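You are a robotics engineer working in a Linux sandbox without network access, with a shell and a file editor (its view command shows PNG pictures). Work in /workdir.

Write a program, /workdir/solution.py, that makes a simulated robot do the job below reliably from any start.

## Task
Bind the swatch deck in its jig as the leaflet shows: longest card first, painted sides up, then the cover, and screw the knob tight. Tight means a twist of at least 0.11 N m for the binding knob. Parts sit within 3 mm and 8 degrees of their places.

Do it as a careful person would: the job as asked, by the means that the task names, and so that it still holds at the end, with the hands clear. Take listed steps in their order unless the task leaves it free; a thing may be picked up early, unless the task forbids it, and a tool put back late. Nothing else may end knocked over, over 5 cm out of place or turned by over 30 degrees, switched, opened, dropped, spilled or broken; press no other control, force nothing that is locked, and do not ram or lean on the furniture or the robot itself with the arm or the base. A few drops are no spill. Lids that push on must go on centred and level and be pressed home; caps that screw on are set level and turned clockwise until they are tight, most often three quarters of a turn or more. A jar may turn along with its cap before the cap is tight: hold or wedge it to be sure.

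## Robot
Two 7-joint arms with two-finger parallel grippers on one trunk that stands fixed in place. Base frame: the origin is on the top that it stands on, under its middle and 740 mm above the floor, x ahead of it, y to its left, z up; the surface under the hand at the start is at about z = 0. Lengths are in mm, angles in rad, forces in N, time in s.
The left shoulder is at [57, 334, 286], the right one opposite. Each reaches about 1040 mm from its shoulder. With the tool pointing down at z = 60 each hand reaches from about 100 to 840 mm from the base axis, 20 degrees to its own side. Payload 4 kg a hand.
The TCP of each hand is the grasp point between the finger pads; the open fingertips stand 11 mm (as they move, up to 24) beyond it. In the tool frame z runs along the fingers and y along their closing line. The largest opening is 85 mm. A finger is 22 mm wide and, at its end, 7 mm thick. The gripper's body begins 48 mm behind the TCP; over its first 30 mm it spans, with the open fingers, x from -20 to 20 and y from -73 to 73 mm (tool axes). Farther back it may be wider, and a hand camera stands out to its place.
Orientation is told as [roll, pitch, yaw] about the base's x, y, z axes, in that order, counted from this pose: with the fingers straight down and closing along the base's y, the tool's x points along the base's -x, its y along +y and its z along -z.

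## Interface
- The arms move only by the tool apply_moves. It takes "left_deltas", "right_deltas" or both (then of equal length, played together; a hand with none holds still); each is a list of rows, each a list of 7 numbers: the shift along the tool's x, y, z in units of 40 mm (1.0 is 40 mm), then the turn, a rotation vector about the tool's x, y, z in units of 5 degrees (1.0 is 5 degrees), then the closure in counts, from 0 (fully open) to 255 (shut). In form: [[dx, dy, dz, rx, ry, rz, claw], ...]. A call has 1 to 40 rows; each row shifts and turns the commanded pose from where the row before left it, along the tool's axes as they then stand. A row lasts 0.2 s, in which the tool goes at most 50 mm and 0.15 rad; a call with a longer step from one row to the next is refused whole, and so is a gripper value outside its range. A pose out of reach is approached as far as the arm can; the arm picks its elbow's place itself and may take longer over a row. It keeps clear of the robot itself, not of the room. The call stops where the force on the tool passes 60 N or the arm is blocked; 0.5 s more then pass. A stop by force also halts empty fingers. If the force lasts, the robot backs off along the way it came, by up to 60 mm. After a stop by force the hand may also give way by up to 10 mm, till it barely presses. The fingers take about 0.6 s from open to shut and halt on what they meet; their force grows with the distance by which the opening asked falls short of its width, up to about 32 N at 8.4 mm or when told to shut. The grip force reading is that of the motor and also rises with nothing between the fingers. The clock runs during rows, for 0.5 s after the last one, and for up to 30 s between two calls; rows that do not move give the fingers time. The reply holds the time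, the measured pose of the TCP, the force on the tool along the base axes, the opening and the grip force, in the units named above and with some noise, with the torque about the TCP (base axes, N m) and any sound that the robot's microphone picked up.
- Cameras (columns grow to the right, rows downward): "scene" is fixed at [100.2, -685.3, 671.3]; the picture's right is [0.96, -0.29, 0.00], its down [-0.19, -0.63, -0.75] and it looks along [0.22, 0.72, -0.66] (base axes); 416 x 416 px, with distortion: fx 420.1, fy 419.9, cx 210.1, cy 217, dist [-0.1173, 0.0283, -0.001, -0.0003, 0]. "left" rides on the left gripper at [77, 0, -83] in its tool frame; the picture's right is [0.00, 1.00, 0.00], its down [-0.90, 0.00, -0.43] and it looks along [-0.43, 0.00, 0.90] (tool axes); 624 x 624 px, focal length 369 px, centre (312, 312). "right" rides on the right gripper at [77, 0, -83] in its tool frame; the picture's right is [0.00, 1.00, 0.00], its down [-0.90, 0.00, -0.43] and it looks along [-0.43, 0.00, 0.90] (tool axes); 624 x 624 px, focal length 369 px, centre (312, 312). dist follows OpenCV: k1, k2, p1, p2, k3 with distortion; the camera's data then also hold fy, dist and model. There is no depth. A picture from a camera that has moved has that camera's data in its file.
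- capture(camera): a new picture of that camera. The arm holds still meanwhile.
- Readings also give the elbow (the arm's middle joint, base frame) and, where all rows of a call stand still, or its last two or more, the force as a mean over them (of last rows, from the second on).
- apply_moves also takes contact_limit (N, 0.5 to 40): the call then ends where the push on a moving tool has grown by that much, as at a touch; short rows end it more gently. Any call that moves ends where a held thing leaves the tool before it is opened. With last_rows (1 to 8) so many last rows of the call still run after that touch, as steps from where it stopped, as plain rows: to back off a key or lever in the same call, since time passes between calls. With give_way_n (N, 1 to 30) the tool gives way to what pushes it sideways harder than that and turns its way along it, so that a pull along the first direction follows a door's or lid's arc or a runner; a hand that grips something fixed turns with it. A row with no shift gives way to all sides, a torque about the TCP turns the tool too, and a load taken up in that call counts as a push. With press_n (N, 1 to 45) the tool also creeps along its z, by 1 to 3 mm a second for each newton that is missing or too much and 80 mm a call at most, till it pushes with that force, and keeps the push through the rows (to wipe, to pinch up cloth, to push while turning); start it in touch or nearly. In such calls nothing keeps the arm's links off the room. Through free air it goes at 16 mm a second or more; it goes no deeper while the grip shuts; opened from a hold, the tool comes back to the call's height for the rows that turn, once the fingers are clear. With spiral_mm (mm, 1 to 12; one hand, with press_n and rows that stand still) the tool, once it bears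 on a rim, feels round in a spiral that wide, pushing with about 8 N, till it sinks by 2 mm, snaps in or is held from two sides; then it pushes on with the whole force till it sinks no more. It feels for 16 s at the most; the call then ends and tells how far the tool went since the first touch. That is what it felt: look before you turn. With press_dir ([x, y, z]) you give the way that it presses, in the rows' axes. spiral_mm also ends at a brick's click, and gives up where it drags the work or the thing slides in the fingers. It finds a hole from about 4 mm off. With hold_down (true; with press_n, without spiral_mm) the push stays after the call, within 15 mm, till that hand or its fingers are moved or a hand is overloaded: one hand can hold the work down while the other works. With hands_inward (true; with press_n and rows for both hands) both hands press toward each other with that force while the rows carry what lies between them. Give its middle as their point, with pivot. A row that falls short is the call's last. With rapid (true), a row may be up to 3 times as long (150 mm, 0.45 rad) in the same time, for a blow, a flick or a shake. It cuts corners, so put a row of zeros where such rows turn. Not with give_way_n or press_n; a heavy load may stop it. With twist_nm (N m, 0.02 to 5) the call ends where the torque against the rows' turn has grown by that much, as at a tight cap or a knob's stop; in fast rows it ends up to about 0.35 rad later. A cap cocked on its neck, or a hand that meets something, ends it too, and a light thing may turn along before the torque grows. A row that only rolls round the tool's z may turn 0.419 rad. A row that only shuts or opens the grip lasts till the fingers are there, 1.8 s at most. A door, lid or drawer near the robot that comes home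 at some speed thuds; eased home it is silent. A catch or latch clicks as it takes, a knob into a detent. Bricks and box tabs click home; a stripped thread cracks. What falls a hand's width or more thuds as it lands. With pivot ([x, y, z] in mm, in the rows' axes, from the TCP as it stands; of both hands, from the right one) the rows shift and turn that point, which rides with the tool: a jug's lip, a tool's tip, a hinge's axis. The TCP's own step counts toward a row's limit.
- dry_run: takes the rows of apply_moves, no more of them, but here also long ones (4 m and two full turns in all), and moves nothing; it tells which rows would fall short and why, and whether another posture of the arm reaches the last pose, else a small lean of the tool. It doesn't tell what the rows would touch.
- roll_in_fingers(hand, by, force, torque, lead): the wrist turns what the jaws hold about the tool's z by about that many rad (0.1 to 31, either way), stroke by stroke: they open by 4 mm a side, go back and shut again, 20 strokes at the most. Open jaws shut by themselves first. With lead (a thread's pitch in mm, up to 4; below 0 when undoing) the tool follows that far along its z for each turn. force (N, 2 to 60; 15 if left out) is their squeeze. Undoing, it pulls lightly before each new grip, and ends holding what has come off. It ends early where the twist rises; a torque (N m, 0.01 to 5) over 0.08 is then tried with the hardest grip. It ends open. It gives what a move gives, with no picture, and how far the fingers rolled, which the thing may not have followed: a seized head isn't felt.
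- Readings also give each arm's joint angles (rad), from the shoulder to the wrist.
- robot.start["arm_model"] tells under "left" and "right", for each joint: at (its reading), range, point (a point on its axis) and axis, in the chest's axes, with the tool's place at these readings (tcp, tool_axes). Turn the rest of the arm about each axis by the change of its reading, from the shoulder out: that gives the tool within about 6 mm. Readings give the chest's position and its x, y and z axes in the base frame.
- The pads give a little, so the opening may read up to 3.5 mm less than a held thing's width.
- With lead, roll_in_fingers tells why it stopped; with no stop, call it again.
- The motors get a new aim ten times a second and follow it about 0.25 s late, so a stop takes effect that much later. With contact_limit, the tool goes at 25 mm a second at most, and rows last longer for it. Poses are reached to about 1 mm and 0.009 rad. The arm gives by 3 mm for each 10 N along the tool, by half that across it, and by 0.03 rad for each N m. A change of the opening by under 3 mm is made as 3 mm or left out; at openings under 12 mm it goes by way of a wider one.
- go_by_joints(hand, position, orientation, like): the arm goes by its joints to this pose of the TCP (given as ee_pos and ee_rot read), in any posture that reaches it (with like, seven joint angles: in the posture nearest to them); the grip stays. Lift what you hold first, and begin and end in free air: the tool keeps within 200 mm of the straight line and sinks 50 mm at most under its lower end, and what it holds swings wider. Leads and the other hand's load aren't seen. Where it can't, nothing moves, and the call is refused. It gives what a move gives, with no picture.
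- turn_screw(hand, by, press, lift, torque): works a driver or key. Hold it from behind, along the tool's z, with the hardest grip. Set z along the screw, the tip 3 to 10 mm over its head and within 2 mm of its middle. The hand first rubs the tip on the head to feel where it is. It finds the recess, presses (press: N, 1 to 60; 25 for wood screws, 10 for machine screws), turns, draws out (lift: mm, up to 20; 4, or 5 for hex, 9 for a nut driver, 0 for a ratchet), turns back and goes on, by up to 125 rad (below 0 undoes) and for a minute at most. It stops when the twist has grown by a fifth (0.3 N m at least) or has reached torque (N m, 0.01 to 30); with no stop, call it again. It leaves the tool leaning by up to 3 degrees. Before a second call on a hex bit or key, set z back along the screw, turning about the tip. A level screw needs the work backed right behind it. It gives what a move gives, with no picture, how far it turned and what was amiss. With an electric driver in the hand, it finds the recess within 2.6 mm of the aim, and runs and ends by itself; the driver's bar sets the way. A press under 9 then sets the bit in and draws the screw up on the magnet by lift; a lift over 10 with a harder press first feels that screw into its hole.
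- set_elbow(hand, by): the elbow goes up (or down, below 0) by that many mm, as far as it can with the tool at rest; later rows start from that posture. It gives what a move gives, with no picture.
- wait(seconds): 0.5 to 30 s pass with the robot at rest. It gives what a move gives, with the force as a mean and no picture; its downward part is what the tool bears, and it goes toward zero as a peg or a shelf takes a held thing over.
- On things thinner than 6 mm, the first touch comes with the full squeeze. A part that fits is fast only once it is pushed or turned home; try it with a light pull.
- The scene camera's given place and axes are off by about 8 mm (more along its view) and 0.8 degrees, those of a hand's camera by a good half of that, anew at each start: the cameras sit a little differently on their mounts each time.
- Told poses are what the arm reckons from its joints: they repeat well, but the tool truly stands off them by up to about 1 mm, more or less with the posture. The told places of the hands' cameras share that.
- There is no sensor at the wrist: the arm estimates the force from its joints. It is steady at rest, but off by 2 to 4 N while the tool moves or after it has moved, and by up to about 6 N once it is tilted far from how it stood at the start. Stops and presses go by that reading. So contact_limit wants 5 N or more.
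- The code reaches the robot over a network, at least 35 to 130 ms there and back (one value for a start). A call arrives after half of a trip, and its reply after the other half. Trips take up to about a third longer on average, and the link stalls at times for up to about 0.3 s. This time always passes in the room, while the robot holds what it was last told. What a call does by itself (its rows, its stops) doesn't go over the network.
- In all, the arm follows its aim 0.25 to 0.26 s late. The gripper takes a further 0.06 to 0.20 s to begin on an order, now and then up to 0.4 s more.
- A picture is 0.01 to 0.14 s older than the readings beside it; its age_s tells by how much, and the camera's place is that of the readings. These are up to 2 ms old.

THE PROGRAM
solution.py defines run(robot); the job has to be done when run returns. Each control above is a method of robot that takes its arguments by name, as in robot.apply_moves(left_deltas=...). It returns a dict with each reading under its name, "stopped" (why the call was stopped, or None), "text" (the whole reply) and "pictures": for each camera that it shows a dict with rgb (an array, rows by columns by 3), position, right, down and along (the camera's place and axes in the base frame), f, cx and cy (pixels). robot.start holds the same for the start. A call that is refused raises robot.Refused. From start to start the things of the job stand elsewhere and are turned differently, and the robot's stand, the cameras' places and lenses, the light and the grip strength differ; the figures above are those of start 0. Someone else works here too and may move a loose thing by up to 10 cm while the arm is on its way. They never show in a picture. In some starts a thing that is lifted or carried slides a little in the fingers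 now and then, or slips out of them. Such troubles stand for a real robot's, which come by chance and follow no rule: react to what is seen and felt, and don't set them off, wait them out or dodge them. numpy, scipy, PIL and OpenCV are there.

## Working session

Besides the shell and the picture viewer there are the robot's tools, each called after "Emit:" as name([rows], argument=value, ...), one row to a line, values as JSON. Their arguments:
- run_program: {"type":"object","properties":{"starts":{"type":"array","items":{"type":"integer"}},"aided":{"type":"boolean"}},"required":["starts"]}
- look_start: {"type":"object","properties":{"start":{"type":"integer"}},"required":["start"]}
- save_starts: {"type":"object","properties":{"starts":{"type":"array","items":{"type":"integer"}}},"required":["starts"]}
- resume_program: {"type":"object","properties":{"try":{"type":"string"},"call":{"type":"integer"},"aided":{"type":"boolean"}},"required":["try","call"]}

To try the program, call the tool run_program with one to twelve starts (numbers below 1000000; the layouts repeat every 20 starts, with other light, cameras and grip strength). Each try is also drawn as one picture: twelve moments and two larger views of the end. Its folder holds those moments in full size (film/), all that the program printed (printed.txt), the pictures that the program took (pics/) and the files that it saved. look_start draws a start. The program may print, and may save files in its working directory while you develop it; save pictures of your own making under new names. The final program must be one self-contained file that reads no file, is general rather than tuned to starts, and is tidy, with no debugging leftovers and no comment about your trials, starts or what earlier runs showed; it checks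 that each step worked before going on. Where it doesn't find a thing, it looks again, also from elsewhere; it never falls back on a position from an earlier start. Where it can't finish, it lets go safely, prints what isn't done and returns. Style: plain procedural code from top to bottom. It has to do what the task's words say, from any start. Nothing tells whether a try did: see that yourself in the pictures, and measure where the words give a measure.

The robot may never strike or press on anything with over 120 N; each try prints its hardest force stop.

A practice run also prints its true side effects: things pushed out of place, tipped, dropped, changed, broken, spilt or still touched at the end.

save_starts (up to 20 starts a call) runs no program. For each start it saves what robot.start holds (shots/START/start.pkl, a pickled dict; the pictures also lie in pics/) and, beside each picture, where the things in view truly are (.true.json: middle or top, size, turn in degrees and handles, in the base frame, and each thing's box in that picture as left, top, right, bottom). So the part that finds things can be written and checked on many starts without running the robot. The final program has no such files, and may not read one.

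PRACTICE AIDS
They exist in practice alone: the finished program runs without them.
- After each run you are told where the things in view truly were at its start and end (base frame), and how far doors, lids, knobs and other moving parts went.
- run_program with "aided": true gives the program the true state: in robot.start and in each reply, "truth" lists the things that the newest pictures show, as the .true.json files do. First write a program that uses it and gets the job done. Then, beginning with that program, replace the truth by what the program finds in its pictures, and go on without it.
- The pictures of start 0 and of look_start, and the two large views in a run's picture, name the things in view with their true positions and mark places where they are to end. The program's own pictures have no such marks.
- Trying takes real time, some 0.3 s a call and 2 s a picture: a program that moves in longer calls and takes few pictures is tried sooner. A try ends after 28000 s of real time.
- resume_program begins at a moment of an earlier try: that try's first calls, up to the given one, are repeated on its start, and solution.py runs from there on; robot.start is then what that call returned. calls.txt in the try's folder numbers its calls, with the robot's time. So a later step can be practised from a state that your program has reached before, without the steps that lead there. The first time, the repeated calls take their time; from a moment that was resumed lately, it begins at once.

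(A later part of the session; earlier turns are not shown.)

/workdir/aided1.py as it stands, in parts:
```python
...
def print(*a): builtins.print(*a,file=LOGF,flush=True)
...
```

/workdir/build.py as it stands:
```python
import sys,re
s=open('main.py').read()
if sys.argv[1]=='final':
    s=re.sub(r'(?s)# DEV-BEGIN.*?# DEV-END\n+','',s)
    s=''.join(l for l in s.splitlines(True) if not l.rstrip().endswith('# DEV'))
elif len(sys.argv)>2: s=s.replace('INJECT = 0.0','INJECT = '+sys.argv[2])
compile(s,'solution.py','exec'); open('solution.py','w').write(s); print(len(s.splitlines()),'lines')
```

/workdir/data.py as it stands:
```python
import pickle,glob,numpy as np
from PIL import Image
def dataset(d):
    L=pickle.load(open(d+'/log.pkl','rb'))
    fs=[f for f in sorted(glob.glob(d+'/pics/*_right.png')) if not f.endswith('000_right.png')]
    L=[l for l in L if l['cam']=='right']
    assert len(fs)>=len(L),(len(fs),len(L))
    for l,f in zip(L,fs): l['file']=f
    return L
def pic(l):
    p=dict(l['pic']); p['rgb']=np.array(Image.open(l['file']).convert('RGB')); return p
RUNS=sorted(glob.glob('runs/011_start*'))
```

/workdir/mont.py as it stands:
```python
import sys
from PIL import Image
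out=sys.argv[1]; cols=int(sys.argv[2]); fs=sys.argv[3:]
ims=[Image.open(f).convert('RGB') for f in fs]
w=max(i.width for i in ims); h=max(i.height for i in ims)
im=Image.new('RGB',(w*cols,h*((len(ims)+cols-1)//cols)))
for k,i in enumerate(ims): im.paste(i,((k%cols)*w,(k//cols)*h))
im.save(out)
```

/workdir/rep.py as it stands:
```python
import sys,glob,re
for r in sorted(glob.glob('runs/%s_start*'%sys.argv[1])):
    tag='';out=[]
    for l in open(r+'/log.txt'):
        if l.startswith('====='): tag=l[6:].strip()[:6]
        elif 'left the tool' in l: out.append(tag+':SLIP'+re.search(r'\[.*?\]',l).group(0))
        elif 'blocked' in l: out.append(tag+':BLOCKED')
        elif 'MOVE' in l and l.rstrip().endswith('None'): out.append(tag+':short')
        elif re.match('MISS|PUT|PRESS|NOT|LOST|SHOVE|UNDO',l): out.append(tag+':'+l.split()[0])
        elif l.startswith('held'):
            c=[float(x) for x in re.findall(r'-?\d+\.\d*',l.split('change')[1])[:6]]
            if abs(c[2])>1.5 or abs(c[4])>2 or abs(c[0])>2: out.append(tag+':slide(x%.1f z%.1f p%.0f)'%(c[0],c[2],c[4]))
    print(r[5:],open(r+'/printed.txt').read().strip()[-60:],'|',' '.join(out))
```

```bash
cd /workdir && python3 rec.py 029
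```

```text
##### 029_start33 Not done: the 114 mm card is not on the post. Not fitted: 114 mm card, 106 mm card, 98 mm card, 90 mm card, 82
162 m: DROP NOT FOUND(261,-92,10.8 r-15 p1 y0 sh0.99 err 0.6 -0.4 -2.2 tilt20) SHOVE(15.3,15.1 True) FOUND(261,-101,13.2 r-2 p2 y0 sh0.99 err 0.4 -0.1 -1.8 tilt0) G(8,0,0) w35.8 
146 m: DROP NOT MOVE:4] [-1.1, -2.3, 0.6] None FOUND(369,259,14.6 r8 p6 y1 sh0.95 err 4.3 -0.4 -0.4 tilt0) G(8,-12.3,0) w35.5 
114 m: DROP NOT FOUND(352,96,8.5 r-2 p-1 y0 sh0.81 err 2.0 -0.5 1.5 tilt0) SHOVE(-30.4,2.5 False) FOUND(352,96,8.3 r-2 p-1 y0 sh0.82 err 1.7 -0.4 1.3 tilt0) SHOVE(-30.4,2.4 False) FOUND(352,98,13.8 r-28 p-2 y0 sh0.75 err 2.3 1.6 6.8 tilt0) SHOVE(-28.0,28.5 False) FOUND(352,97,11.2 r-19 p-1 y0 sh0.76 err 2.4 0.6 4.2 tilt0) SHOVE(-29.1,19.1 False) FOUND(352,98,14.4 r-29 p-1 y-0 sh0.76 err 2.3 1.6 7.4 tilt0) SHOVE(-27.9,29.2 False) FOUND(354,99,-10.8 r65 p5 y-10 sh0.73 err 4.1 2.7 -17.8 tilt0) SHOVE(-28.2,65.1 True) MOVE:far along as the tool got FOUND(353,97,5.0 r40 p-15 y-7 sh0.74 err 2.0 1.1 -2.0 tilt0) SHOVE(-29.5,42.2 True) 
##### 029_start34  the 154 mm card is not on the post. Not fitted: 154 mm card, 146 mm card, 138 mm card, 130 mm card, 122 mm ca
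170 m: DROP NOT FOUND(354,27,13.6 r1 p2 y-0 sh0.86 err 0.3 0.1 -1.4 tilt0) G(8,0,0) w36 MOVE:far along as the tool got 
162 m: DROP NOT FOUND(289,-109,11.7 r-12 p1 y-1 sh0.95 err 0.8 -0.1 -1.3 tilt18) SHOVE(32.3,12.5 True) MOVE:far along as the tool got FOUND(289,-117,11.6 r-15 p1 y-2 sh0.96 err 0.9 -0.4 -1.4 tilt19) SHOVE(24.1,15.0 True) FOUND(289,-127,12.5 r-17 p0 y-1 sh0.98 err 0.7 -0.0 -1.5 tilt21) SHOVE(14.4,16.5 True) FOUND(291,-135,14.6 r-18 p3 y-0 sh0.96 err 2.7 0.4 -1.4 tilt21) SHOVE(6.8,18.5 True) FOUND(289,-134,14.8 r-17 p1 y0 sh0.98 err 0.9 0.6 -1.2 tilt21) G(3.5,0,20) w36 
154 m: DROP NOT FOUND(325,-125,11.1 r-13 p2 y0 sh0.86 err 2.3 0.4 -1.9 tilt18) SHOVE(16.8,13.4 False) FOUND(325,-125,11.7 r-12 p1 y0 sh0.86 err 1.6 0.3 -1.3 tilt18) SHOVE(16.7,12.3 False) FOUND(327,-125,10.9 r-13 p1 y0 sh0.83 err 4.4 0.4 -2.1 tilt18) SHOVE(16.8,12.8 False) FOUND(326,-125,11.3 r-13 p1 y0 sh0.84 err 3.0 0.5 -1.7 tilt18) SHOVE(16.8,12.7 False) FOUND(325,-125,11.0 r-12 p1 y0 sh0.86 err 1.8 0.3 -2.0 tilt18) SHOVE(16.7,12.0 False) FOUND(326,-122,0.1 r32 p3 y0 sh0.79 err 2.7 3.4 -12.9 tilt18) SHOVE(19.0,31.8 False) FOUND(326,-124,9.8 r-15 p5 y0 sh0.87 err 3.0 0.7 -3.2 tilt18) SHOVE(17.2,15.7 False) 
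##### 029_start35 The deck is bound and the knob is tight.
106 m: DROP NOT FOUND(227,-272,15.1 r-1 p0 y-1 sh1.00 err 0.1 -0.1 0.1 tilt0) G(8,0,14) w36 
```

```bash
cd /workdir && cat > lostpics.py <<'E'
import sys,re
from data import dataset
r,tag,k=sys.argv[1],sys.argv[2],int(sys.argv[3]); L=dataset('runs/'+r); t='';last=[];out=[]
for l in open('runs/'+r+'/log.txt'):
    if l.startswith('====='): t=l[6:]
    elif l.startswith('  pic'): last.append(int(l.split()[1]))
    elif l.startswith('LOST') and t.startswith(tag): out.append(last[-2:])
print(*[L[i]['file'] for i in out[k]])
E
python3 mont.py m.png 3 $(python3 lostpics.py 029_start33 114 0) $(python3 lostpics.py 029_start34 162 0) $(python3 lostpics.py 029_start34 154 0)
```

```text
(no output)
```

View /workdir/m.png

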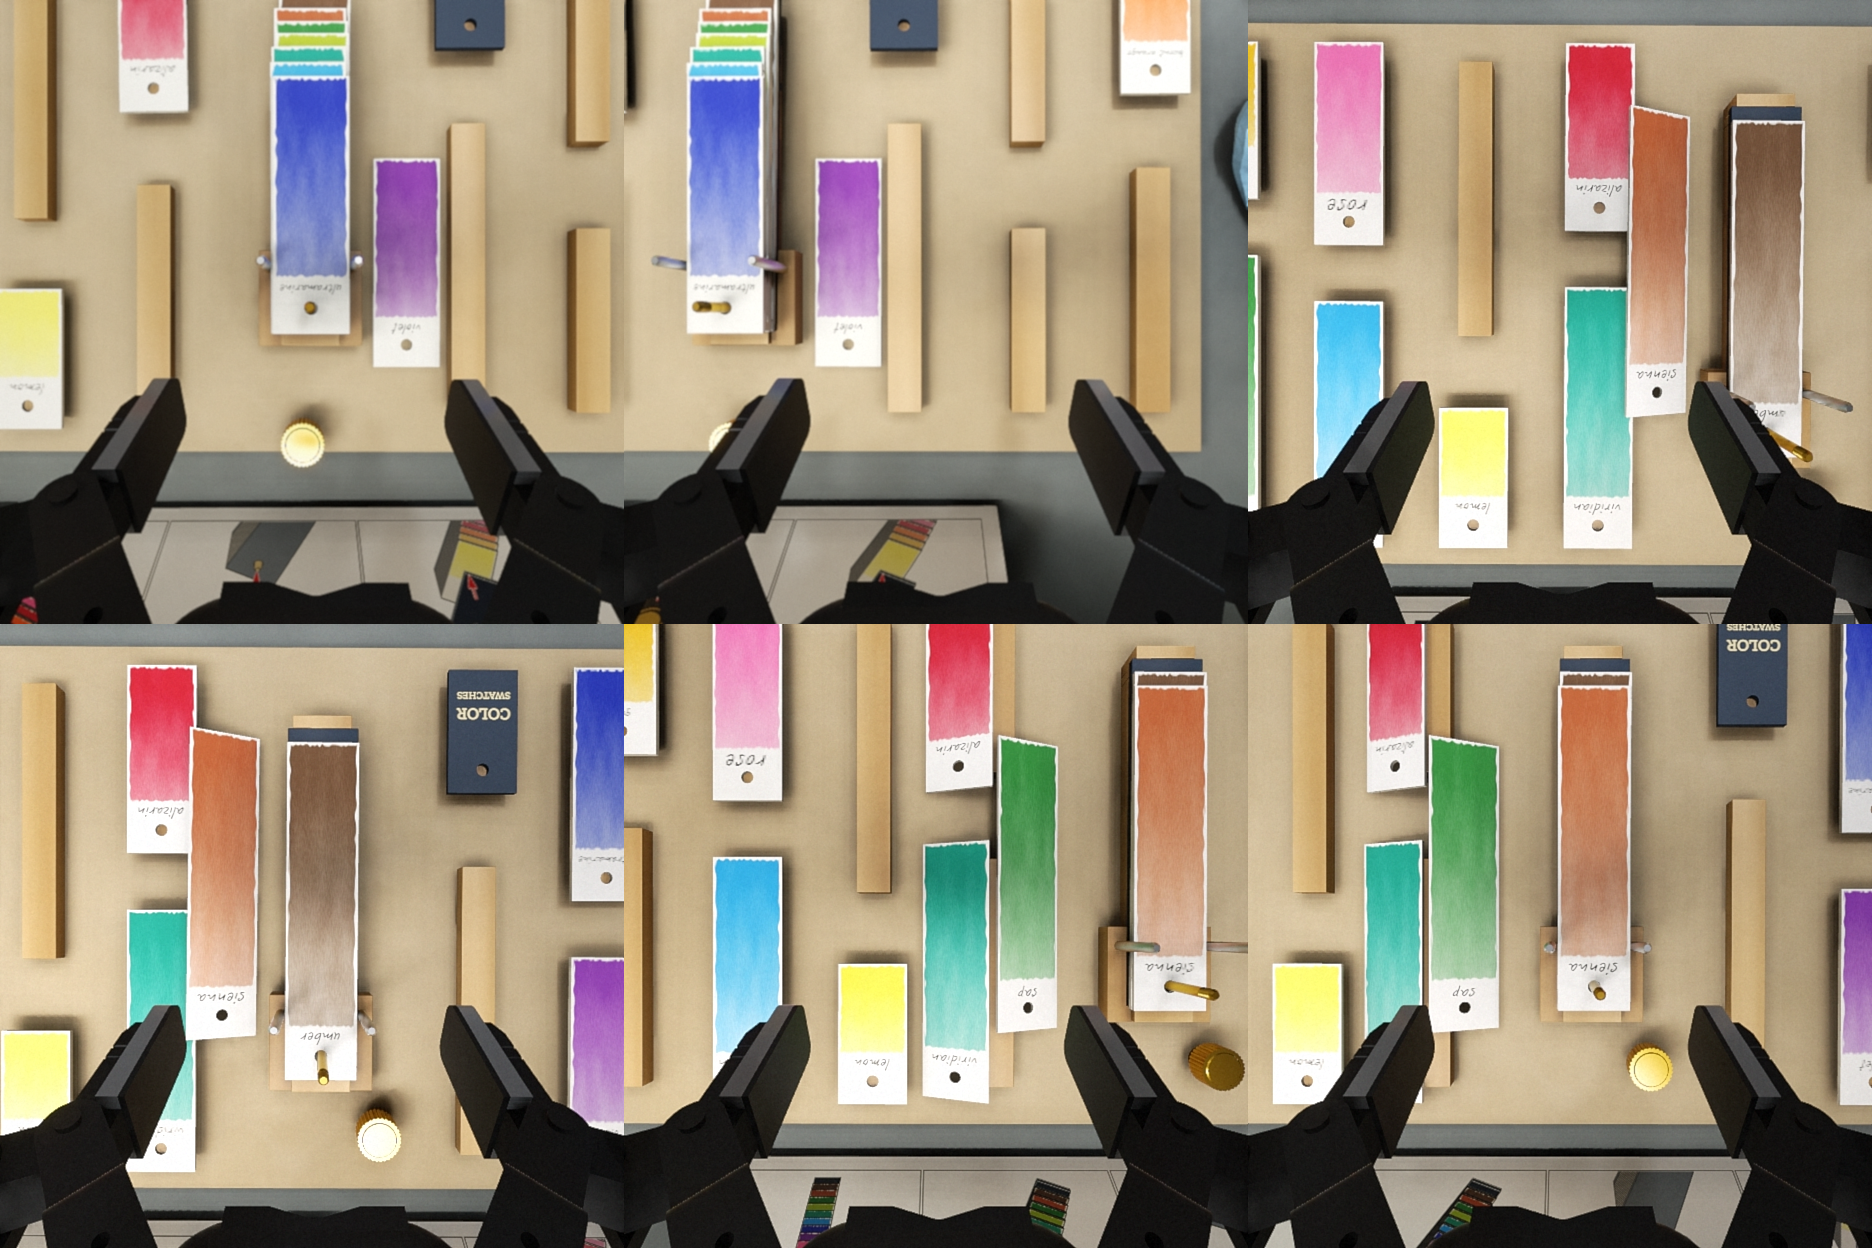

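```bash
cd /workdir && python3 build.py dev; cp main.py main_v4.py
```

```text
1028 lines
```

Emit:
run_program(starts=[36,37,38,39,40,41,42,43,44,45,46,47])

```text
start 36: the program ran to its end; ended at 584 s after 376 calls; force stops 0; side effects: none; picture: runs/030_start36/film.png
truly, at the start (base frame, mm): umber swatch card middle [354.0, -23.0, 15.0], turned -90.0 degrees; sienna swatch card middle [254.0, -257.0, 15.0], turned -90.0 degrees; sap swatch card middle [362.0, -389.0, 15.0], turned -90.0 degrees; leaf swatch card middle [366.0, 109.0, 15.0], turned -90.0 degrees; viridian swatch card middle [370.0, -191.0, 15.0], turned -90.0 degrees; cerulean swatch card middle [374.0, -323.0, 15.0], turned -90.0 degrees; ultramarine swatch card middle [234.0, 43.0, 15.0], turned -90.0 degrees; violet swatch card middle [382.0, 43.0, 15.0], turned -90.0 degrees; rose swatch card middle [226.0, -323.0, 15.0], turned -90.0 degrees; alizarin swatch card middle [222.0, -191.0, 15.0], turned -90.0 degrees; burnt orange swatch card middle [218.0, 109.0, 15.0], turned -90.0 degrees; gold swatch card middle [214.0, -389.0, 15.0], turned -90.0 degrees; lemon swatch card middle [402.0, -257.0, 15.0], turned -90.0 degrees; deck cover middle [207.0, -23.0, 16.0], turned -90.0 degrees; binding knob middle [429.0, -107.0, 15.0], turned 90.0 degrees; swatch leaflet middle [574.0, -127.0, 133.0], turned -91.0 degrees
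truly, at the end (base frame, mm): umber swatch card middle [302.0, -107.0, 23.0], turned -90.0 degrees; sienna swatch card middle [307.0, -108.0, 25.0], turned -90.0 degrees; sap swatch card middle [310.0, -107.0, 27.0], turned -90.0 degrees; leaf swatch card middle [314.0, -108.0, 29.0], turned -90.0 degrees; viridian swatch card middle [318.0, -107.0, 31.0], turned -90.0 degrees; cerulean swatch card middle [322.0, -107.0, 33.0], turned -90.0 degrees; ultramarine swatch card middle [327.0, -107.0, 35.0], turned -90.0 degrees; violet swatch card middle [331.0, -107.0, 37.0], turned -90.0 degrees; rose swatch card middle [335.0, -107.0, 39.0], turned -90.0 degrees; alizarin swatch card middle [339.0, -107.0, 41.0], turned -90.0 degrees; burnt orange swatch card middle [343.0, -107.0, 43.0], turned -90.0 degrees; gold swatch card middle [347.0, -107.0, 45.0], turned -90.0 degrees; lemon swatch card middle [351.0, -107.0, 47.0], turned -90.0 degrees; deck cover middle [356.0, -107.0, 49.0], turned -90.0 degrees; binding knob middle [375.0, -108.0, 59.0], turned -43.0 degrees; deck back middle [298.0, -107.0, 37.0], turned -91.0 degrees
The deck is bound and the knob is tight.

start 37: the program ran to its end; ended at 696 s after 452 calls; force stops 0; side effects: none; picture: runs/030_start37/film.png
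truly, at the start (base frame, mm): umber swatch card middle [304.0, 127.0, 15.0], turned -90.0 degrees; sienna swatch card middle [204.0, -107.0, 15.0], turned -90.0 degrees; sap swatch card middle [312.0, -239.0, 15.0], turned -90.0 degrees; leaf swatch card middle [316.0, 259.0, 15.0], turned -90.0 degrees; viridian swatch card middle [320.0, -41.0, 15.0], turned -90.0 degrees; cerulean swatch card middle [324.0, -173.0, 15.0], turned -90.0 degrees; ultramarine swatch card middle [184.0, 193.0, 15.0], turned -90.0 degrees; violet swatch card middle [332.0, 193.0, 15.0], turned -90.0 degrees; rose swatch card middle [176.0, -173.0, 15.0], turned -90.0 degrees; alizarin swatch card middle [172.0, -41.0, 15.0], turned -90.0 degrees; gold swatch card middle [164.0, -239.0, 15.0], turned -90.0 degrees; lemon swatch card middle [352.0, -107.0, 15.0], turned -90.0 degrees; binding knob middle [372.0, 53.0, 15.0], turned -41.0 degrees; swatch leaflet middle [534.0, -2.0, 133.0], turned -90.0 degrees; deck back middle [248.0, 43.0, 37.0], turned -90.0 degrees; swatch board middle [255.0, 10.0, 26.0], turned -90.0 degrees
truly, at the end (base frame, mm): umber swatch card middle [252.0, 43.0, 23.0], turned -90.0 degrees; sienna swatch card middle [256.0, 43.0, 25.0], turned -90.0 degrees; sap swatch card middle [260.0, 43.0, 27.0], turned -90.0 degrees; leaf swatch card middle [264.0, 43.0, 29.0], turned -90.0 degrees; viridian swatch card middle [268.0, 43.0, 31.0], turned -90.0 degrees; cerulean swatch card middle [272.0, 43.0, 33.0], turned -90.0 degrees; ultramarine swatch card middle [276.0, 43.0, 35.0], turned -90.0 degrees; violet swatch card middle [280.0, 43.0, 37.0], turned -90.0 degrees; rose swatch card middle [284.0, 43.0, 39.0], turned -90.0 degrees; alizarin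 swatch card middle [288.0, 43.0, 41.0], turned -90.0 degrees; burnt orange swatch card middle [292.0, 43.0, 43.0], turned -90.0 degrees; gold swatch card middle [296.0, 43.0, 45.0], turned -89.0 degrees; lemon swatch card middle [300.0, 43.0, 47.0], turned -89.0 degrees; deck cover middle [305.0, 44.0, 49.0], turned -89.0 degrees; binding knob middle [325.0, 44.0, 59.0], turned -178.0 degrees; deck back middle [248.0, 43.0, 37.0], turned -90.0 degrees
The deck is bound and the knob is tight.

start 38: the program ran to its end; ended at 581 s after 378 calls; force stops 0; side effects: none; picture: runs/030_start38/film.png
truly, at the start (base frame, mm): umber swatch card middle [354.0, 27.0, 15.0], turned -90.0 degrees; sienna swatch card middle [254.0, -207.0, 15.0], turned -90.0 degrees; sap swatch card middle [362.0, -339.0, 15.0], turned -90.0 degrees; leaf swatch card middle [366.0, 159.0, 15.0], turned -90.0 degrees; viridian swatch card middle [370.0, -141.0, 15.0], turned -90.0 degrees; cerulean swatch card middle [374.0, -273.0, 15.0], turned -90.0 degrees; ultramarine swatch card middle [234.0, 93.0, 15.0], turned -90.0 degrees; violet swatch card middle [382.0, 93.0, 15.0], turned -90.0 degrees; rose swatch card middle [226.0, -273.0, 15.0], turned -90.0 degrees; alizarin swatch card middle [222.0, -141.0, 15.0], turned -90.0 degrees; burnt orange swatch card middle [218.0, 159.0, 15.0], turned -90.0 degrees; gold swatch card middle [214.0, -339.0, 15.0], turned -90.0 degrees; lemon swatch card middle [402.0, -207.0, 15.0], turned -90.0 degrees; deck cover middle [207.0, 27.0, 16.0], turned -90.0 degrees; binding knob middle [420.0, -76.0, 15.0], turned -13.0 degrees; swatch leaflet middle [577.0, -43.0, 133.0], turned -91.0 degrees
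truly, at the end (base frame, mm): umber swatch card middle [302.0, -58.0, 23.0], turned -90.0 degrees; sienna swatch card middle [306.0, -58.0, 25.0], turned -90.0 degrees; sap swatch card middle [309.0, -58.0, 27.0], turned -90.0 degrees; leaf swatch card middle [314.0, -58.0, 29.0], turned -90.0 degrees; viridian swatch card middle [318.0, -58.0, 31.0], turned -90.0 degrees; cerulean swatch card middle [322.0, -58.0, 33.0], turned -90.0 degrees; ultramarine swatch card middle [326.0, -58.0, 35.0], turned -90.0 degrees; violet swatch card middle [330.0, -58.0, 37.0], turned -90.0 degrees; rose swatch card middle [334.0, -58.0, 39.0], turned -90.0 degrees; alizarin swatch card middle [338.0, -58.0, 41.0], turned -90.0 degrees; burnt orange swatch card middle [342.0, -58.0, 43.0], turned -90.0 degrees; gold swatch card middle [345.0, -58.0, 45.0], turned -90.0 degrees; lemon swatch card middle [349.0, -58.0, 47.0], turned -90.0 degrees; deck cover middle [354.0, -58.0, 49.0], turned -91.0 degrees; binding knob middle [375.0, -58.0, 59.0], turned -153.0 degrees; deck back middle [298.0, -57.0, 37.0], turned -91.0 degrees
The deck is bound and the knob is tight.

start 39: the program ran to its end; ended at 587 s after 383 calls; force stops 0; side effects: none; picture: runs/030_start39/film.png
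truly, at the start (base frame, mm): umber swatch card middle [354.0, 27.0, 15.0], turned -90.0 degrees; sienna swatch card middle [254.0, -207.0, 15.0], turned -90.0 degrees; sap swatch card middle [362.0, -339.0, 15.0], turned -90.0 degrees; leaf swatch card middle [366.0, 159.0, 15.0], turned -90.0 degrees; viridian swatch card middle [370.0, -141.0, 15.0], turned -90.0 degrees; cerulean swatch card middle [374.0, -273.0, 15.0], turned -90.0 degrees; ultramarine swatch card middle [234.0, 93.0, 15.0], turned -90.0 degrees; violet swatch card middle [382.0, 93.0, 15.0], turned -90.0 degrees; rose swatch card middle [226.0, -273.0, 15.0], turned -90.0 degrees; alizarin swatch card middle [222.0, -141.0, 15.0], turned -90.0 degrees; burnt orange swatch card middle [218.0, 159.0, 15.0], turned -90.0 degrees; gold swatch card middle [214.0, -339.0, 15.0], turned -90.0 degrees; lemon swatch card middle [402.0, -207.0, 15.0], turned -90.0 degrees; deck cover middle [207.0, 27.0, 16.0], turned -90.0 degrees; binding knob middle [415.0, -84.0, 15.0], turned 9.0 degrees; swatch leaflet middle [578.0, -128.0, 133.0], turned -89.0 degrees
truly, at the end (base frame, mm): umber swatch card middle [301.0, -57.0, 23.0], turned -90.0 degrees; sienna swatch card middle [305.0, -57.0, 25.0], turned -90.0 degrees; sap swatch card middle [310.0, -57.0, 27.0], turned -90.0 degrees; leaf swatch card middle [314.0, -57.0, 29.0], turned -90.0 degrees; viridian swatch card middle [318.0, -57.0, 31.0], turned -90.0 degrees; cerulean swatch card middle [322.0, -57.0, 33.0], turned -90.0 degrees; ultramarine swatch card middle [326.0, -58.0, 35.0], turned -90.0 degrees; violet swatch card middle [330.0, -57.0, 37.0], turned -90.0 degrees; rose swatch card middle [334.0, -57.0, 39.0], turned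 -90.0 degrees; alizarin swatch card middle [338.0, -58.0, 41.0], turned -90.0 degrees; burnt orange swatch card middle [342.0, -58.0, 43.0], turned -90.0 degrees; gold swatch card middle [346.0, -58.0, 45.0], turned -90.0 degrees; lemon swatch card middle [350.0, -57.0, 47.0], turned -90.0 degrees; deck cover middle [355.0, -57.0, 49.0], turned -90.0 degrees; binding knob middle [375.0, -58.0, 59.0], turned -127.0 degrees; deck back middle [298.0, -59.0, 37.0], turned -89.0 degrees
The deck is bound and the knob is tight.

start 40: the program ran to its end; ended at 576 s after 375 calls; force stops 0; side effects: none; picture: runs/030_start40/film.png
truly, at the start (base frame, mm): umber swatch card middle [404.0, 77.0, 15.0], turned -90.0 degrees; sienna swatch card middle [304.0, -157.0, 15.0], turned -90.0 degrees; sap swatch card middle [412.0, -289.0, 15.0], turned -90.0 degrees; leaf swatch card middle [416.0, 209.0, 15.0], turned -90.0 degrees; viridian swatch card middle [420.0, -91.0, 15.0], turned -90.0 degrees; cerulean swatch card middle [424.0, -223.0, 15.0], turned -90.0 degrees; ultramarine swatch card middle [284.0, 143.0, 15.0], turned -90.0 degrees; violet swatch card middle [432.0, 143.0, 15.0], turned -90.0 degrees; rose swatch card middle [276.0, -223.0, 15.0], turned -90.0 degrees; alizarin swatch card middle [272.0, -91.0, 15.0], turned -90.0 degrees; burnt orange swatch card middle [268.0, 209.0, 15.0], turned -90.0 degrees; gold swatch card middle [264.0, -289.0, 15.0], turned -90.0 degrees; lemon swatch card middle [452.0, -157.0, 15.0], turned -90.0 degrees; deck cover middle [257.0, 77.0, 16.0], turned -90.0 degrees; binding knob middle [491.0, 25.0, 15.0], turned 166.0 degrees; swatch leaflet middle [628.0, -57.0, 133.0], turned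 -91.0 degrees
truly, at the end (base frame, mm): umber swatch card middle [352.0, -8.0, 23.0], turned -90.0 degrees; sienna swatch card middle [356.0, -8.0, 25.0], turned -90.0 degrees; sap swatch card middle [359.0, -8.0, 27.0], turned -90.0 degrees; leaf swatch card middle [363.0, -8.0, 29.0], turned -90.0 degrees; viridian swatch card middle [368.0, -8.0, 31.0], turned -90.0 degrees; cerulean swatch card middle [372.0, -8.0, 33.0], turned -89.0 degrees; ultramarine swatch card middle [376.0, -8.0, 35.0], turned -90.0 degrees; violet swatch card middle [380.0, -8.0, 37.0], turned -89.0 degrees; rose swatch card middle [384.0, -8.0, 39.0], turned -90.0 degrees; alizarin swatch card middle [388.0, -8.0, 41.0], turned -90.0 degrees; burnt orange swatch card middle [392.0, -8.0, 43.0], turned -90.0 degrees; gold swatch card middle [395.0, -8.0, 45.0], turned -90.0 degrees; lemon swatch card middle [400.0, -8.0, 47.0], turned -90.0 degrees; deck cover middle [404.0, -8.0, 49.0], turned -90.0 degrees; binding knob middle [424.0, -8.0, 59.0], turned 33.0 degrees; deck back middle [347.0, -8.0, 37.0], turned -90.0 degrees
The deck is bound and the knob is tight.

start 41: the program ran to its end; ended at 645 s after 415 calls; force stops 0; side effects: none; picture: runs/030_start41/film.png
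truly, at the start (base frame, mm): umber swatch card middle [304.0, 127.0, 15.0], turned -90.0 degrees; sienna swatch card middle [204.0, -107.0, 15.0], turned -90.0 degrees; sap swatch card middle [312.0, -239.0, 15.0], turned -90.0 degrees; leaf swatch card middle [316.0, 259.0, 15.0], turned -90.0 degrees; viridian swatch card middle [320.0, -41.0, 15.0], turned -90.0 degrees; cerulean swatch card middle [324.0, -173.0, 15.0], turned -90.0 degrees; ultramarine swatch card middle [184.0, 193.0, 15.0], turned -90.0 degrees; violet swatch card middle [332.0, 193.0, 15.0], turned -90.0 degrees; burnt orange swatch card middle [168.0, 259.0, 15.0], turned -90.0 degrees; lemon swatch card middle [352.0, -107.0, 15.0], turned -90.0 degrees; deck cover middle [157.0, 127.0, 16.0], turned -90.0 degrees; binding knob middle [346.0, 84.0, 15.0], turned 0.0 degrees; swatch leaflet middle [522.0, 19.0, 133.0], turned -90.0 degrees; swatch board middle [255.0, 10.0, 26.0], turned -90.0 degrees; deck back middle [248.0, 43.0, 37.0], turned -90.0 degrees; blue t-shirt middle [234.0, 425.0, 24.0], its own corners (two of the hem, then the upper outer ends) [[241.0, 395.0, 1.0], [253.0, 417.0, 1.0], [210.0, 474.0, 1.0], [314.0, 409.0, 7.0]], the middle of its top edge [173.0, 424.0, 10.0], 23% lying open
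truly, at the end (base frame, mm): umber swatch card middle [251.0, 42.0, 23.0], turned -90.0 degrees; sienna swatch card middle [256.0, 42.0, 25.0], turned -89.0 degrees; sap swatch card middle [260.0, 42.0, 27.0], turned -89.0 degrees; leaf swatch card middle [264.0, 42.0, 29.0], turned -90.0 degrees; viridian swatch card middle [268.0, 42.0, 31.0], turned -90.0 degrees; cerulean swatch card middle [271.0, 42.0, 33.0], turned -90.0 degrees; ultramarine swatch card middle [276.0, 42.0, 35.0], turned -89.0 degrees; violet swatch card middle [279.0, 42.0, 37.0], turned -89.0 degrees; rose swatch card middle [284.0, 42.0, 39.0], turned -90.0 degrees; alizarin swatch card middle [288.0, 42.0, 41.0], turned -90.0 degrees; burnt orange swatch card middle [292.0, 42.0, 43.0], turned -90.0 degrees; gold swatch card middle [296.0, 42.0, 45.0], turned -90.0 degrees; lemon swatch card middle [300.0, 42.0, 47.0], turned -90.0 degrees; deck cover middle [305.0, 43.0, 49.0], turned -90.0 degrees; binding knob middle [325.0, 43.0, 59.0], turned 173.0 degrees; deck back middle [248.0, 42.0, 37.0], turned -90.0 degrees
The deck is bound and the knob is tight.

start 42: the program ran to its end; ended at 734 s after 440 calls; force stops 0; side effects: none; picture: runs/030_start42/film.png
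truly, at the start (base frame, mm): umber swatch card middle [354.0, 127.0, 15.0], turned -90.0 degrees; sienna swatch card middle [254.0, -107.0, 15.0], turned -90.0 degrees; sap swatch card middle [362.0, -239.0, 15.0], turned -90.0 degrees; leaf swatch card middle [366.0, 259.0, 15.0], turned -90.0 degrees; viridian swatch card middle [370.0, -41.0, 15.0], turned -90.0 degrees; cerulean swatch card middle [374.0, -173.0, 15.0], turned -90.0 degrees; ultramarine swatch card middle [234.0, 193.0, 15.0], turned -90.0 degrees; violet swatch card middle [382.0, 193.0, 15.0], turned -90.0 degrees; rose swatch card middle [226.0, -173.0, 15.0], turned -90.0 degrees; alizarin swatch card middle [222.0, -41.0, 15.0], turned -90.0 degrees; burnt orange swatch card middle [218.0, 259.0, 15.0], turned -90.0 degrees; gold swatch card middle [214.0, -239.0, 15.0], turned -90.0 degrees; lemon swatch card middle [402.0, -107.0, 15.0], turned -90.0 degrees; deck cover middle [207.0, 127.0, 16.0], turned -90.0 degrees; binding knob middle [429.0, 43.0, 15.0], turned 90.0 degrees; swatch leaflet middle [574.0, 27.0, 133.0], turned -88.0 degrees
truly, at the end (base frame, mm): umber swatch card middle [302.0, 44.0, 23.0], turned -91.0 degrees; sienna swatch card middle [306.0, 44.0, 25.0], turned -91.0 degrees; sap swatch card middle [310.0, 44.0, 27.0], turned -91.0 degrees; leaf swatch card middle [314.0, 44.0, 29.0], turned -91.0 degrees; viridian swatch card middle [318.0, 44.0, 31.0], turned -91.0 degrees; cerulean swatch card middle [322.0, 44.0, 33.0], turned -91.0 degrees; ultramarine swatch card middle [326.0, 44.0, 35.0], turned -91.0 degrees; violet swatch card middle [330.0, 44.0, 37.0], turned -91.0 degrees; rose swatch card middle [334.0, 44.0, 39.0], turned -91.0 degrees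; alizarin swatch card middle [338.0, 44.0, 41.0], turned -91.0 degrees; burnt orange swatch card middle [342.0, 44.0, 43.0], turned -90.0 degrees; gold swatch card middle [346.0, 44.0, 45.0], turned -91.0 degrees; lemon swatch card middle [350.0, 44.0, 47.0], turned -90.0 degrees; deck cover middle [355.0, 44.0, 49.0], turned -90.0 degrees; binding knob middle [375.0, 44.0, 59.0], turned -46.0 degrees; deck back middle [298.0, 44.0, 37.0], turned -90.0 degrees
The deck is bound and the knob is tight.

start 43: the program ran to its end; ended at 567 s after 378 calls; force stops 0; side effects: none; picture: runs/030_start43/film.png
truly, at the start (base frame, mm): umber swatch card middle [354.0, -23.0, 15.0], turned -90.0 degrees; sienna swatch card middle [254.0, -257.0, 15.0], turned -90.0 degrees; sap swatch card middle [362.0, -389.0, 15.0], turned -90.0 degrees; leaf swatch card middle [366.0, 109.0, 15.0], turned -90.0 degrees; viridian swatch card middle [370.0, -191.0, 15.0], turned -90.0 degrees; cerulean swatch card middle [374.0, -323.0, 15.0], turned -90.0 degrees; ultramarine swatch card middle [234.0, 43.0, 15.0], turned -90.0 degrees; violet swatch card middle [382.0, 43.0, 15.0], turned -90.0 degrees; rose swatch card middle [226.0, -323.0, 15.0], turned -90.0 degrees; alizarin swatch card middle [222.0, -191.0, 15.0], turned -90.0 degrees; burnt orange swatch card middle [218.0, 109.0, 15.0], turned -90.0 degrees; gold swatch card middle [214.0, -389.0, 15.0], turned -90.0 degrees; lemon swatch card middle [402.0, -257.0, 15.0], turned -90.0 degrees; deck cover middle [207.0, -23.0, 16.0], turned -90.0 degrees; binding knob middle [434.0, -128.0, 15.0], turned -142.0 degrees; swatch leaflet middle [576.0, -175.0, 133.0], turned -90.0 degrees
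truly, at the end (base frame, mm): umber swatch card middle [302.0, -106.0, 23.0], turned -91.0 degrees; sienna swatch card middle [306.0, -106.0, 25.0], turned -90.0 degrees; sap swatch card middle [310.0, -106.0, 27.0], turned -90.0 degrees; leaf swatch card middle [314.0, -106.0, 29.0], turned -91.0 degrees; viridian swatch card middle [317.0, -106.0, 31.0], turned -91.0 degrees; cerulean swatch card middle [322.0, -106.0, 33.0], turned -91.0 degrees; ultramarine swatch card middle [326.0, -106.0, 35.0], turned -91.0 degrees; violet swatch card middle [330.0, -106.0, 37.0], turned -90.0 degrees; rose swatch card middle [334.0, -106.0, 39.0], turned -91.0 degrees; alizarin swatch card middle [338.0, -106.0, 41.0], turned -90.0 degrees; burnt orange swatch card middle [343.0, -106.0, 43.0], turned -90.0 degrees; gold swatch card middle [346.0, -106.0, 45.0], turned -90.0 degrees; lemon swatch card middle [350.0, -106.0, 47.0], turned -90.0 degrees; deck cover middle [355.0, -106.0, 49.0], turned -90.0 degrees; binding knob middle [375.0, -106.0, 59.0], turned 80.0 degrees; deck back middle [298.0, -106.0, 37.0], turned -90.0 degrees
The deck is bound and the knob is tight.

start 44: the program ran to its end; ended at 575 s after 371 calls; force stops 0; side effects: none; picture: runs/030_start44/film.png
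truly, at the start (base frame, mm): umber swatch card middle [404.0, 127.0, 15.0], turned -90.0 degrees; sienna swatch card middle [304.0, -107.0, 15.0], turned -90.0 degrees; sap swatch card middle [412.0, -239.0, 15.0], turned -90.0 degrees; leaf swatch card middle [416.0, 259.0, 15.0], turned -90.0 degrees; viridian swatch card middle [420.0, -41.0, 15.0], turned -90.0 degrees; cerulean swatch card middle [424.0, -173.0, 15.0], turned -90.0 degrees; ultramarine swatch card middle [284.0, 193.0, 15.0], turned -90.0 degrees; violet swatch card middle [432.0, 193.0, 15.0], turned -90.0 degrees; rose swatch card middle [276.0, -173.0, 15.0], turned -90.0 degrees; alizarin swatch card middle [272.0, -41.0, 15.0], turned -90.0 degrees; burnt orange swatch card middle [268.0, 259.0, 15.0], turned -90.0 degrees; gold swatch card middle [264.0, -239.0, 15.0], turned -90.0 degrees; lemon swatch card middle [452.0, -107.0, 15.0], turned -90.0 degrees; deck cover middle [257.0, 127.0, 16.0], turned -90.0 degrees; binding knob middle [466.0, 50.0, 15.0], turned -122.0 degrees; deck back middle [348.0, 43.0, 37.0], turned -90.0 degrees
truly, at the end (base frame, mm): umber swatch card middle [351.0, 44.0, 23.0], turned -90.0 degrees; sienna swatch card middle [355.0, 44.0, 25.0], turned -90.0 degrees; sap swatch card middle [360.0, 44.0, 27.0], turned -90.0 degrees; leaf swatch card middle [364.0, 44.0, 29.0], turned -90.0 degrees; viridian swatch card middle [368.0, 44.0, 31.0], turned -90.0 degrees; cerulean swatch card middle [372.0, 44.0, 33.0], turned -90.0 degrees; ultramarine swatch card middle [376.0, 44.0, 35.0], turned -90.0 degrees; violet swatch card middle [380.0, 44.0, 37.0], turned -90.0 degrees; rose swatch card middle [384.0, 44.0, 39.0], turned -90.0 degrees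; alizarin swatch card middle [388.0, 44.0, 41.0], turned -90.0 degrees; burnt orange swatch card middle [392.0, 44.0, 43.0], turned -90.0 degrees; gold swatch card middle [396.0, 44.0, 45.0], turned -90.0 degrees; lemon swatch card middle [400.0, 44.0, 47.0], turned -90.0 degrees; deck cover middle [405.0, 44.0, 49.0], turned -90.0 degrees; binding knob middle [425.0, 44.0, 59.0], turned 98.0 degrees; deck back middle [348.0, 44.0, 37.0], turned -90.0 degrees
The deck is bound and the knob is tight.

start 45: the program ran to its end; ended at 159 s after 104 calls; force stops 0; side effects: none; picture: runs/030_start45/film.png
truly, at the start (base frame, mm): umber swatch card middle [404.0, 27.0, 15.0], turned -90.0 degrees; sienna swatch card middle [304.0, -207.0, 15.0], turned -90.0 degrees; sap swatch card middle [412.0, -339.0, 15.0], turned -90.0 degrees; leaf swatch card middle [416.0, 159.0, 15.0], turned -90.0 degrees; viridian swatch card middle [420.0, -141.0, 15.0], turned -90.0 degrees; cerulean swatch card middle [424.0, -273.0, 15.0], turned -90.0 degrees; ultramarine swatch card middle [284.0, 93.0, 15.0], turned -90.0 degrees; violet swatch card middle [432.0, 93.0, 15.0], turned -90.0 degrees; rose swatch card middle [276.0, -273.0, 15.0], turned -90.0 degrees; alizarin swatch card middle [272.0, -141.0, 15.0], turned -90.0 degrees; burnt orange swatch card middle [268.0, 159.0, 15.0], turned -90.0 degrees; gold swatch card middle [264.0, -339.0, 15.0], turned -90.0 degrees; lemon swatch card middle [452.0, -207.0, 15.0], turned -90.0 degrees; deck cover middle [257.0, 27.0, 16.0], turned -90.0 degrees; binding knob middle [479.0, -57.0, 15.0], turned 90.0 degrees; swatch leaflet middle [620.0, -80.0, 133.0], turned -90.0 degrees
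truly, at the end (base frame, mm): umber swatch card middle [352.0, -57.0, 23.0], turned -90.0 degrees; sienna swatch card middle [356.0, -56.0, 25.0], turned -90.0 degrees; sap swatch card middle [412.0, -339.0, 15.0], turned -90.0 degrees; leaf swatch card middle [416.0, 159.0, 15.0], turned -90.0 degrees; viridian swatch card middle [420.0, -141.0, 15.0], turned -90.0 degrees; cerulean swatch card middle [424.0, -273.0, 15.0], turned -90.0 degrees; ultramarine swatch card middle [284.0, 93.0, 15.0], turned -90.0 degrees; violet swatch card middle [432.0, 93.0, 15.0], turned -90.0 degrees; rose swatch card middle [276.0, -273.0, 15.0], turned -90.0 degrees; alizarin swatch card middle [272.0, -141.0, 15.0], turned -90.0 degrees; burnt orange swatch card middle [268.0, 159.0, 15.0], turned -90.0 degrees; gold swatch card middle [264.0, -339.0, 15.0], turned -90.0 degrees; lemon swatch card middle [452.0, -207.0, 15.0], turned -90.0 degrees; deck cover middle [257.0, 27.0, 16.0], turned -90.0 degrees; binding knob middle [479.0, -57.0, 15.0], turned 90.0 degrees; swatch leaflet middle [620.0, -80.0, 133.0], turned -90.0 degrees
Not done: the 154 mm card was not found. Not fitted: 154 mm card, 146 mm card, 138 mm card, 130 mm card, 122 mm card, 114 mm card, 106 mm card, 98 mm card, 90 mm card, 82 mm card, 74 mm card, cover, knob.

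start 46: the program ran to its end; ended at 577 s after 378 calls; force stops 0; side effects: none; picture: runs/030_start46/film.png
truly, at the start (base frame, mm): umber swatch card middle [354.0, -23.0, 15.0], turned -90.0 degrees; sienna swatch card middle [254.0, -257.0, 15.0], turned -90.0 degrees; sap swatch card middle [362.0, -389.0, 15.0], turned -90.0 degrees; leaf swatch card middle [366.0, 109.0, 15.0], turned -90.0 degrees; viridian swatch card middle [370.0, -191.0, 15.0], turned -90.0 degrees; cerulean swatch card middle [374.0, -323.0, 15.0], turned -90.0 degrees; ultramarine swatch card middle [234.0, 43.0, 15.0], turned -90.0 degrees; violet swatch card middle [382.0, 43.0, 15.0], turned -90.0 degrees; rose swatch card middle [226.0, -323.0, 15.0], turned -90.0 degrees; alizarin swatch card middle [222.0, -191.0, 15.0], turned -90.0 degrees; burnt orange swatch card middle [218.0, 109.0, 15.0], turned -90.0 degrees; gold swatch card middle [214.0, -389.0, 15.0], turned -90.0 degrees; lemon swatch card middle [402.0, -257.0, 15.0], turned -90.0 degrees; deck cover middle [207.0, -23.0, 16.0], turned -90.0 degrees; binding knob middle [421.0, -136.0, 15.0], turned -30.0 degrees; swatch leaflet middle [570.0, -130.0, 133.0], turned -90.0 degrees
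truly, at the end (base frame, mm): umber swatch card middle [302.0, -107.0, 23.0], turned -90.0 degrees; sienna swatch card middle [307.0, -107.0, 25.0], turned -90.0 degrees; sap swatch card middle [311.0, -107.0, 27.0], turned -91.0 degrees; leaf swatch card middle [315.0, -107.0, 29.0], turned -90.0 degrees; viridian swatch card middle [319.0, -107.0, 31.0], turned -90.0 degrees; cerulean swatch card middle [323.0, -107.0, 33.0], turned -90.0 degrees; ultramarine swatch card middle [327.0, -107.0, 35.0], turned -90.0 degrees; violet swatch card middle [331.0, -107.0, 37.0], turned -90.0 degrees; rose swatch card middle [335.0, -107.0, 39.0], turned -90.0 degrees; alizarin swatch card middle [339.0, -108.0, 41.0], turned -90.0 degrees; burnt orange swatch card middle [343.0, -107.0, 43.0], turned -90.0 degrees; gold swatch card middle [347.0, -107.0, 45.0], turned -90.0 degrees; lemon swatch card middle [351.0, -107.0, 47.0], turned -90.0 degrees; deck cover middle [356.0, -107.0, 49.0], turned -89.0 degrees; binding knob middle [376.0, -107.0, 59.0], turned -167.0 degrees; deck back middle [299.0, -107.0, 37.0], turned -90.0 degrees
The deck is bound and the knob is tight.

start 47: the program ran to its end; ended at 566 s after 372 calls; force stops 0; side effects: none; picture: runs/030_start47/film.png
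truly, at the start (base frame, mm): umber swatch card middle [404.0, 77.0, 15.0], turned -90.0 degrees; sienna swatch card middle [304.0, -157.0, 15.0], turned -90.0 degrees; sap swatch card middle [412.0, -289.0, 15.0], turned -90.0 degrees; leaf swatch card middle [416.0, 209.0, 15.0], turned -90.0 degrees; viridian swatch card middle [420.0, -91.0, 15.0], turned -90.0 degrees; cerulean swatch card middle [424.0, -223.0, 15.0], turned -90.0 degrees; ultramarine swatch card middle [284.0, 143.0, 15.0], turned -90.0 degrees; violet swatch card middle [432.0, 143.0, 15.0], turned -90.0 degrees; rose swatch card middle [276.0, -223.0, 15.0], turned -90.0 degrees; alizarin swatch card middle [272.0, -91.0, 15.0], turned -90.0 degrees; burnt orange swatch card middle [268.0, 209.0, 15.0], turned -90.0 degrees; gold swatch card middle [264.0, -289.0, 15.0], turned -90.0 degrees; lemon swatch card middle [452.0, -157.0, 15.0], turned -90.0 degrees; deck cover middle [257.0, 77.0, 16.0], turned -90.0 degrees; binding knob middle [479.0, -7.0, 15.0], turned 90.0 degrees; blue t-shirt middle [334.0, 375.0, 24.0], its own corners (two of the hem, then the upper outer ends) [[341.0, 345.0, 1.0], [353.0, 367.0, 1.0], [310.0, 424.0, 1.0], [414.0, 359.0, 7.0]], the middle of its top edge [273.0, 374.0, 10.0], 23% lying open
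truly, at the end (base frame, mm): umber swatch card middle [352.0, -6.0, 23.0], turned -90.0 degrees; sienna swatch card middle [356.0, -6.0, 25.0], turned -90.0 degrees; sap swatch card middle [360.0, -6.0, 27.0], turned -90.0 degrees; leaf swatch card middle [364.0, -6.0, 29.0], turned -90.0 degrees; viridian swatch card middle [368.0, -7.0, 31.0], turned -90.0 degrees; cerulean swatch card middle [372.0, -7.0, 33.0], turned -90.0 degrees; ultramarine swatch card middle [376.0, -7.0, 35.0], turned -90.0 degrees; violet swatch card middle [380.0, -7.0, 37.0], turned -90.0 degrees; rose swatch card middle [384.0, -7.0, 39.0], turned -90.0 degrees; alizarin swatch card middle [388.0, -7.0, 41.0], turned -90.0 degrees; burnt orange swatch card middle [392.0, -7.0, 43.0], turned -90.0 degrees; gold swatch card middle [396.0, -6.0, 45.0], turned -90.0 degrees; lemon swatch card middle [400.0, -6.0, 47.0], turned -90.0 degrees; deck cover middle [405.0, -6.0, 49.0], turned -90.0 degrees; binding knob middle [425.0, -6.0, 59.0], turned -43.0 degrees; deck back middle [348.0, -6.0, 37.0], turned -90.0 degrees
The deck is bound and the knob is tight.
```

```bash
cd /workdir && python3 rep.py 030; python3 rec.py 030 | grep -v '^$' | grep -v '#####'
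```

```text
030_start36 The deck is bound and the knob is tight. | 154 mm:slide(x0.3 z-5.5 p0) 154 mm:slide(x0.2 z-6.0 p0) 90 mm :slide(x0.0 z0.3 p-3) 90 mm :slide(x-0.2 z-4.3 p1)
030_start37 The deck is bound and the knob is tight. | 130 mm:slide(x-0.2 z-5.0 p-0) 130 mm:SLIP[272.81  42.88  82.44] 130 mm:NOT 130 mm:LOST 130 mm:LOST 130 mm:short 130 mm:LOST 130 mm:SHOVE 130 mm:LOST 130 mm:slide(x-1.0 z2.2 p-2)
030_start38 The deck is bound and the knob is tight. | 
030_start39 The deck is bound and the knob is tight. | 98 mm :slide(x-0.3 z-3.2 p0) 74 mm :PRESS cover :slide(x2.3 z-0.6 p-0)
030_start40 The deck is bound and the knob is tight. | 154 mm:slide(x0.5 z-1.7 p-0)
030_start41 The deck is bound and the knob is tight. | 154 mm:LOST 154 mm:slide(x-1.5 z3.9 p-3) 90 mm :slide(x0.3 z-1.6 p-2) 74 mm :slide(x1.2 z-2.1 p-1) 74 mm :PRESS 74 mm :short 74 mm :PRESS 74 mm :short
030_start42 The deck is bound and the knob is tight. | 146 mm:short 146 mm:LOST 146 mm:slide(x-1.8 z6.6 p-4) 90 mm :PRESS 90 mm :short 90 mm :PRESS 90 mm :short 90 mm :PRESS 90 mm :short 90 mm :PRESS 90 mm :LOST 90 mm :slide(x-0.8 z-1.8 p0)
030_start43 The deck is bound and the knob is tight. | 114 mm:slide(x0.4 z-2.5 p-0)
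030_start44 The deck is bound and the knob is tight. | :short
030_start45 98 mm card, 90 mm card, 82 mm card, 74 mm card, cover, knob. | 154 mm:LOST 154 mm:short 154 mm:LOST
030_start46 The deck is bound and the knob is tight. | 
030_start47 The deck is bound and the knob is tight. | 
130 m: NOT FOUND(274,60,30.5 r-20 p9 y6 sh0.29 err 274.4 60.0 30.5 tilt0) FOUND(273,50,40.8 r-17 p-2 y-5 sh0.67 err 272.7 49.8 40.8 tilt0) MOVE:46] [3.4, -0.2, 0.1] None FOUND(289,50,31.5 r-43 p27 y-7 sh0.77 err 288.6 50.5 31.5 tilt0) SHOVE(-76.0,49.0 False) FOUND(272,51,45.7 r1 p-10 y-2 sh0.80 err 272.3 51.1 45.7 tilt0) G(8,0,0) w36 
74 mm: PRESS 
154 m: FOUND(312,-239,13.2 r-0 p3 y0 sh0.76 err 312.2 -238.9 13.2 tilt0) G(8,0,0) w36 
74 mm: PRESS MOVE:99] [0.1, -1.4, 0.9] None PRESS MOVE:98] [1.0, -1.8, 1.0] None 
146 m: FOUND(367,261,12.3 r6 p5 y2 sh0.96 err 366.6 260.6 12.3 tilt0) G(5.5,-4.1,0) w36.4 
90 mm: PRESS MOVE:7] [-0.4, -1.4, 1.5] None PRESS MOVE:7] [1.0, -1.9, -1.6] None PRESS MOVE:1] [-0.1, -1.3, 2.0] None PRESS FOUND(344,45,48.1 r-4 p-6 y0 sh0.89 err 344.0 45.4 48.1 tilt0) G(8,0,8) w36 
154 m: FOUND(425,-334,-5.5 r27 p34 y10 sh0.68 err 424.6 -334.4 -5.5 tilt0) MOVE: ] [-0.5, -0.1, 0.1] None FOUND(417,-340,9.8 r-2 p25 y5 sh0.68 err 417.2 -339.6 9.8 tilt0) 
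```

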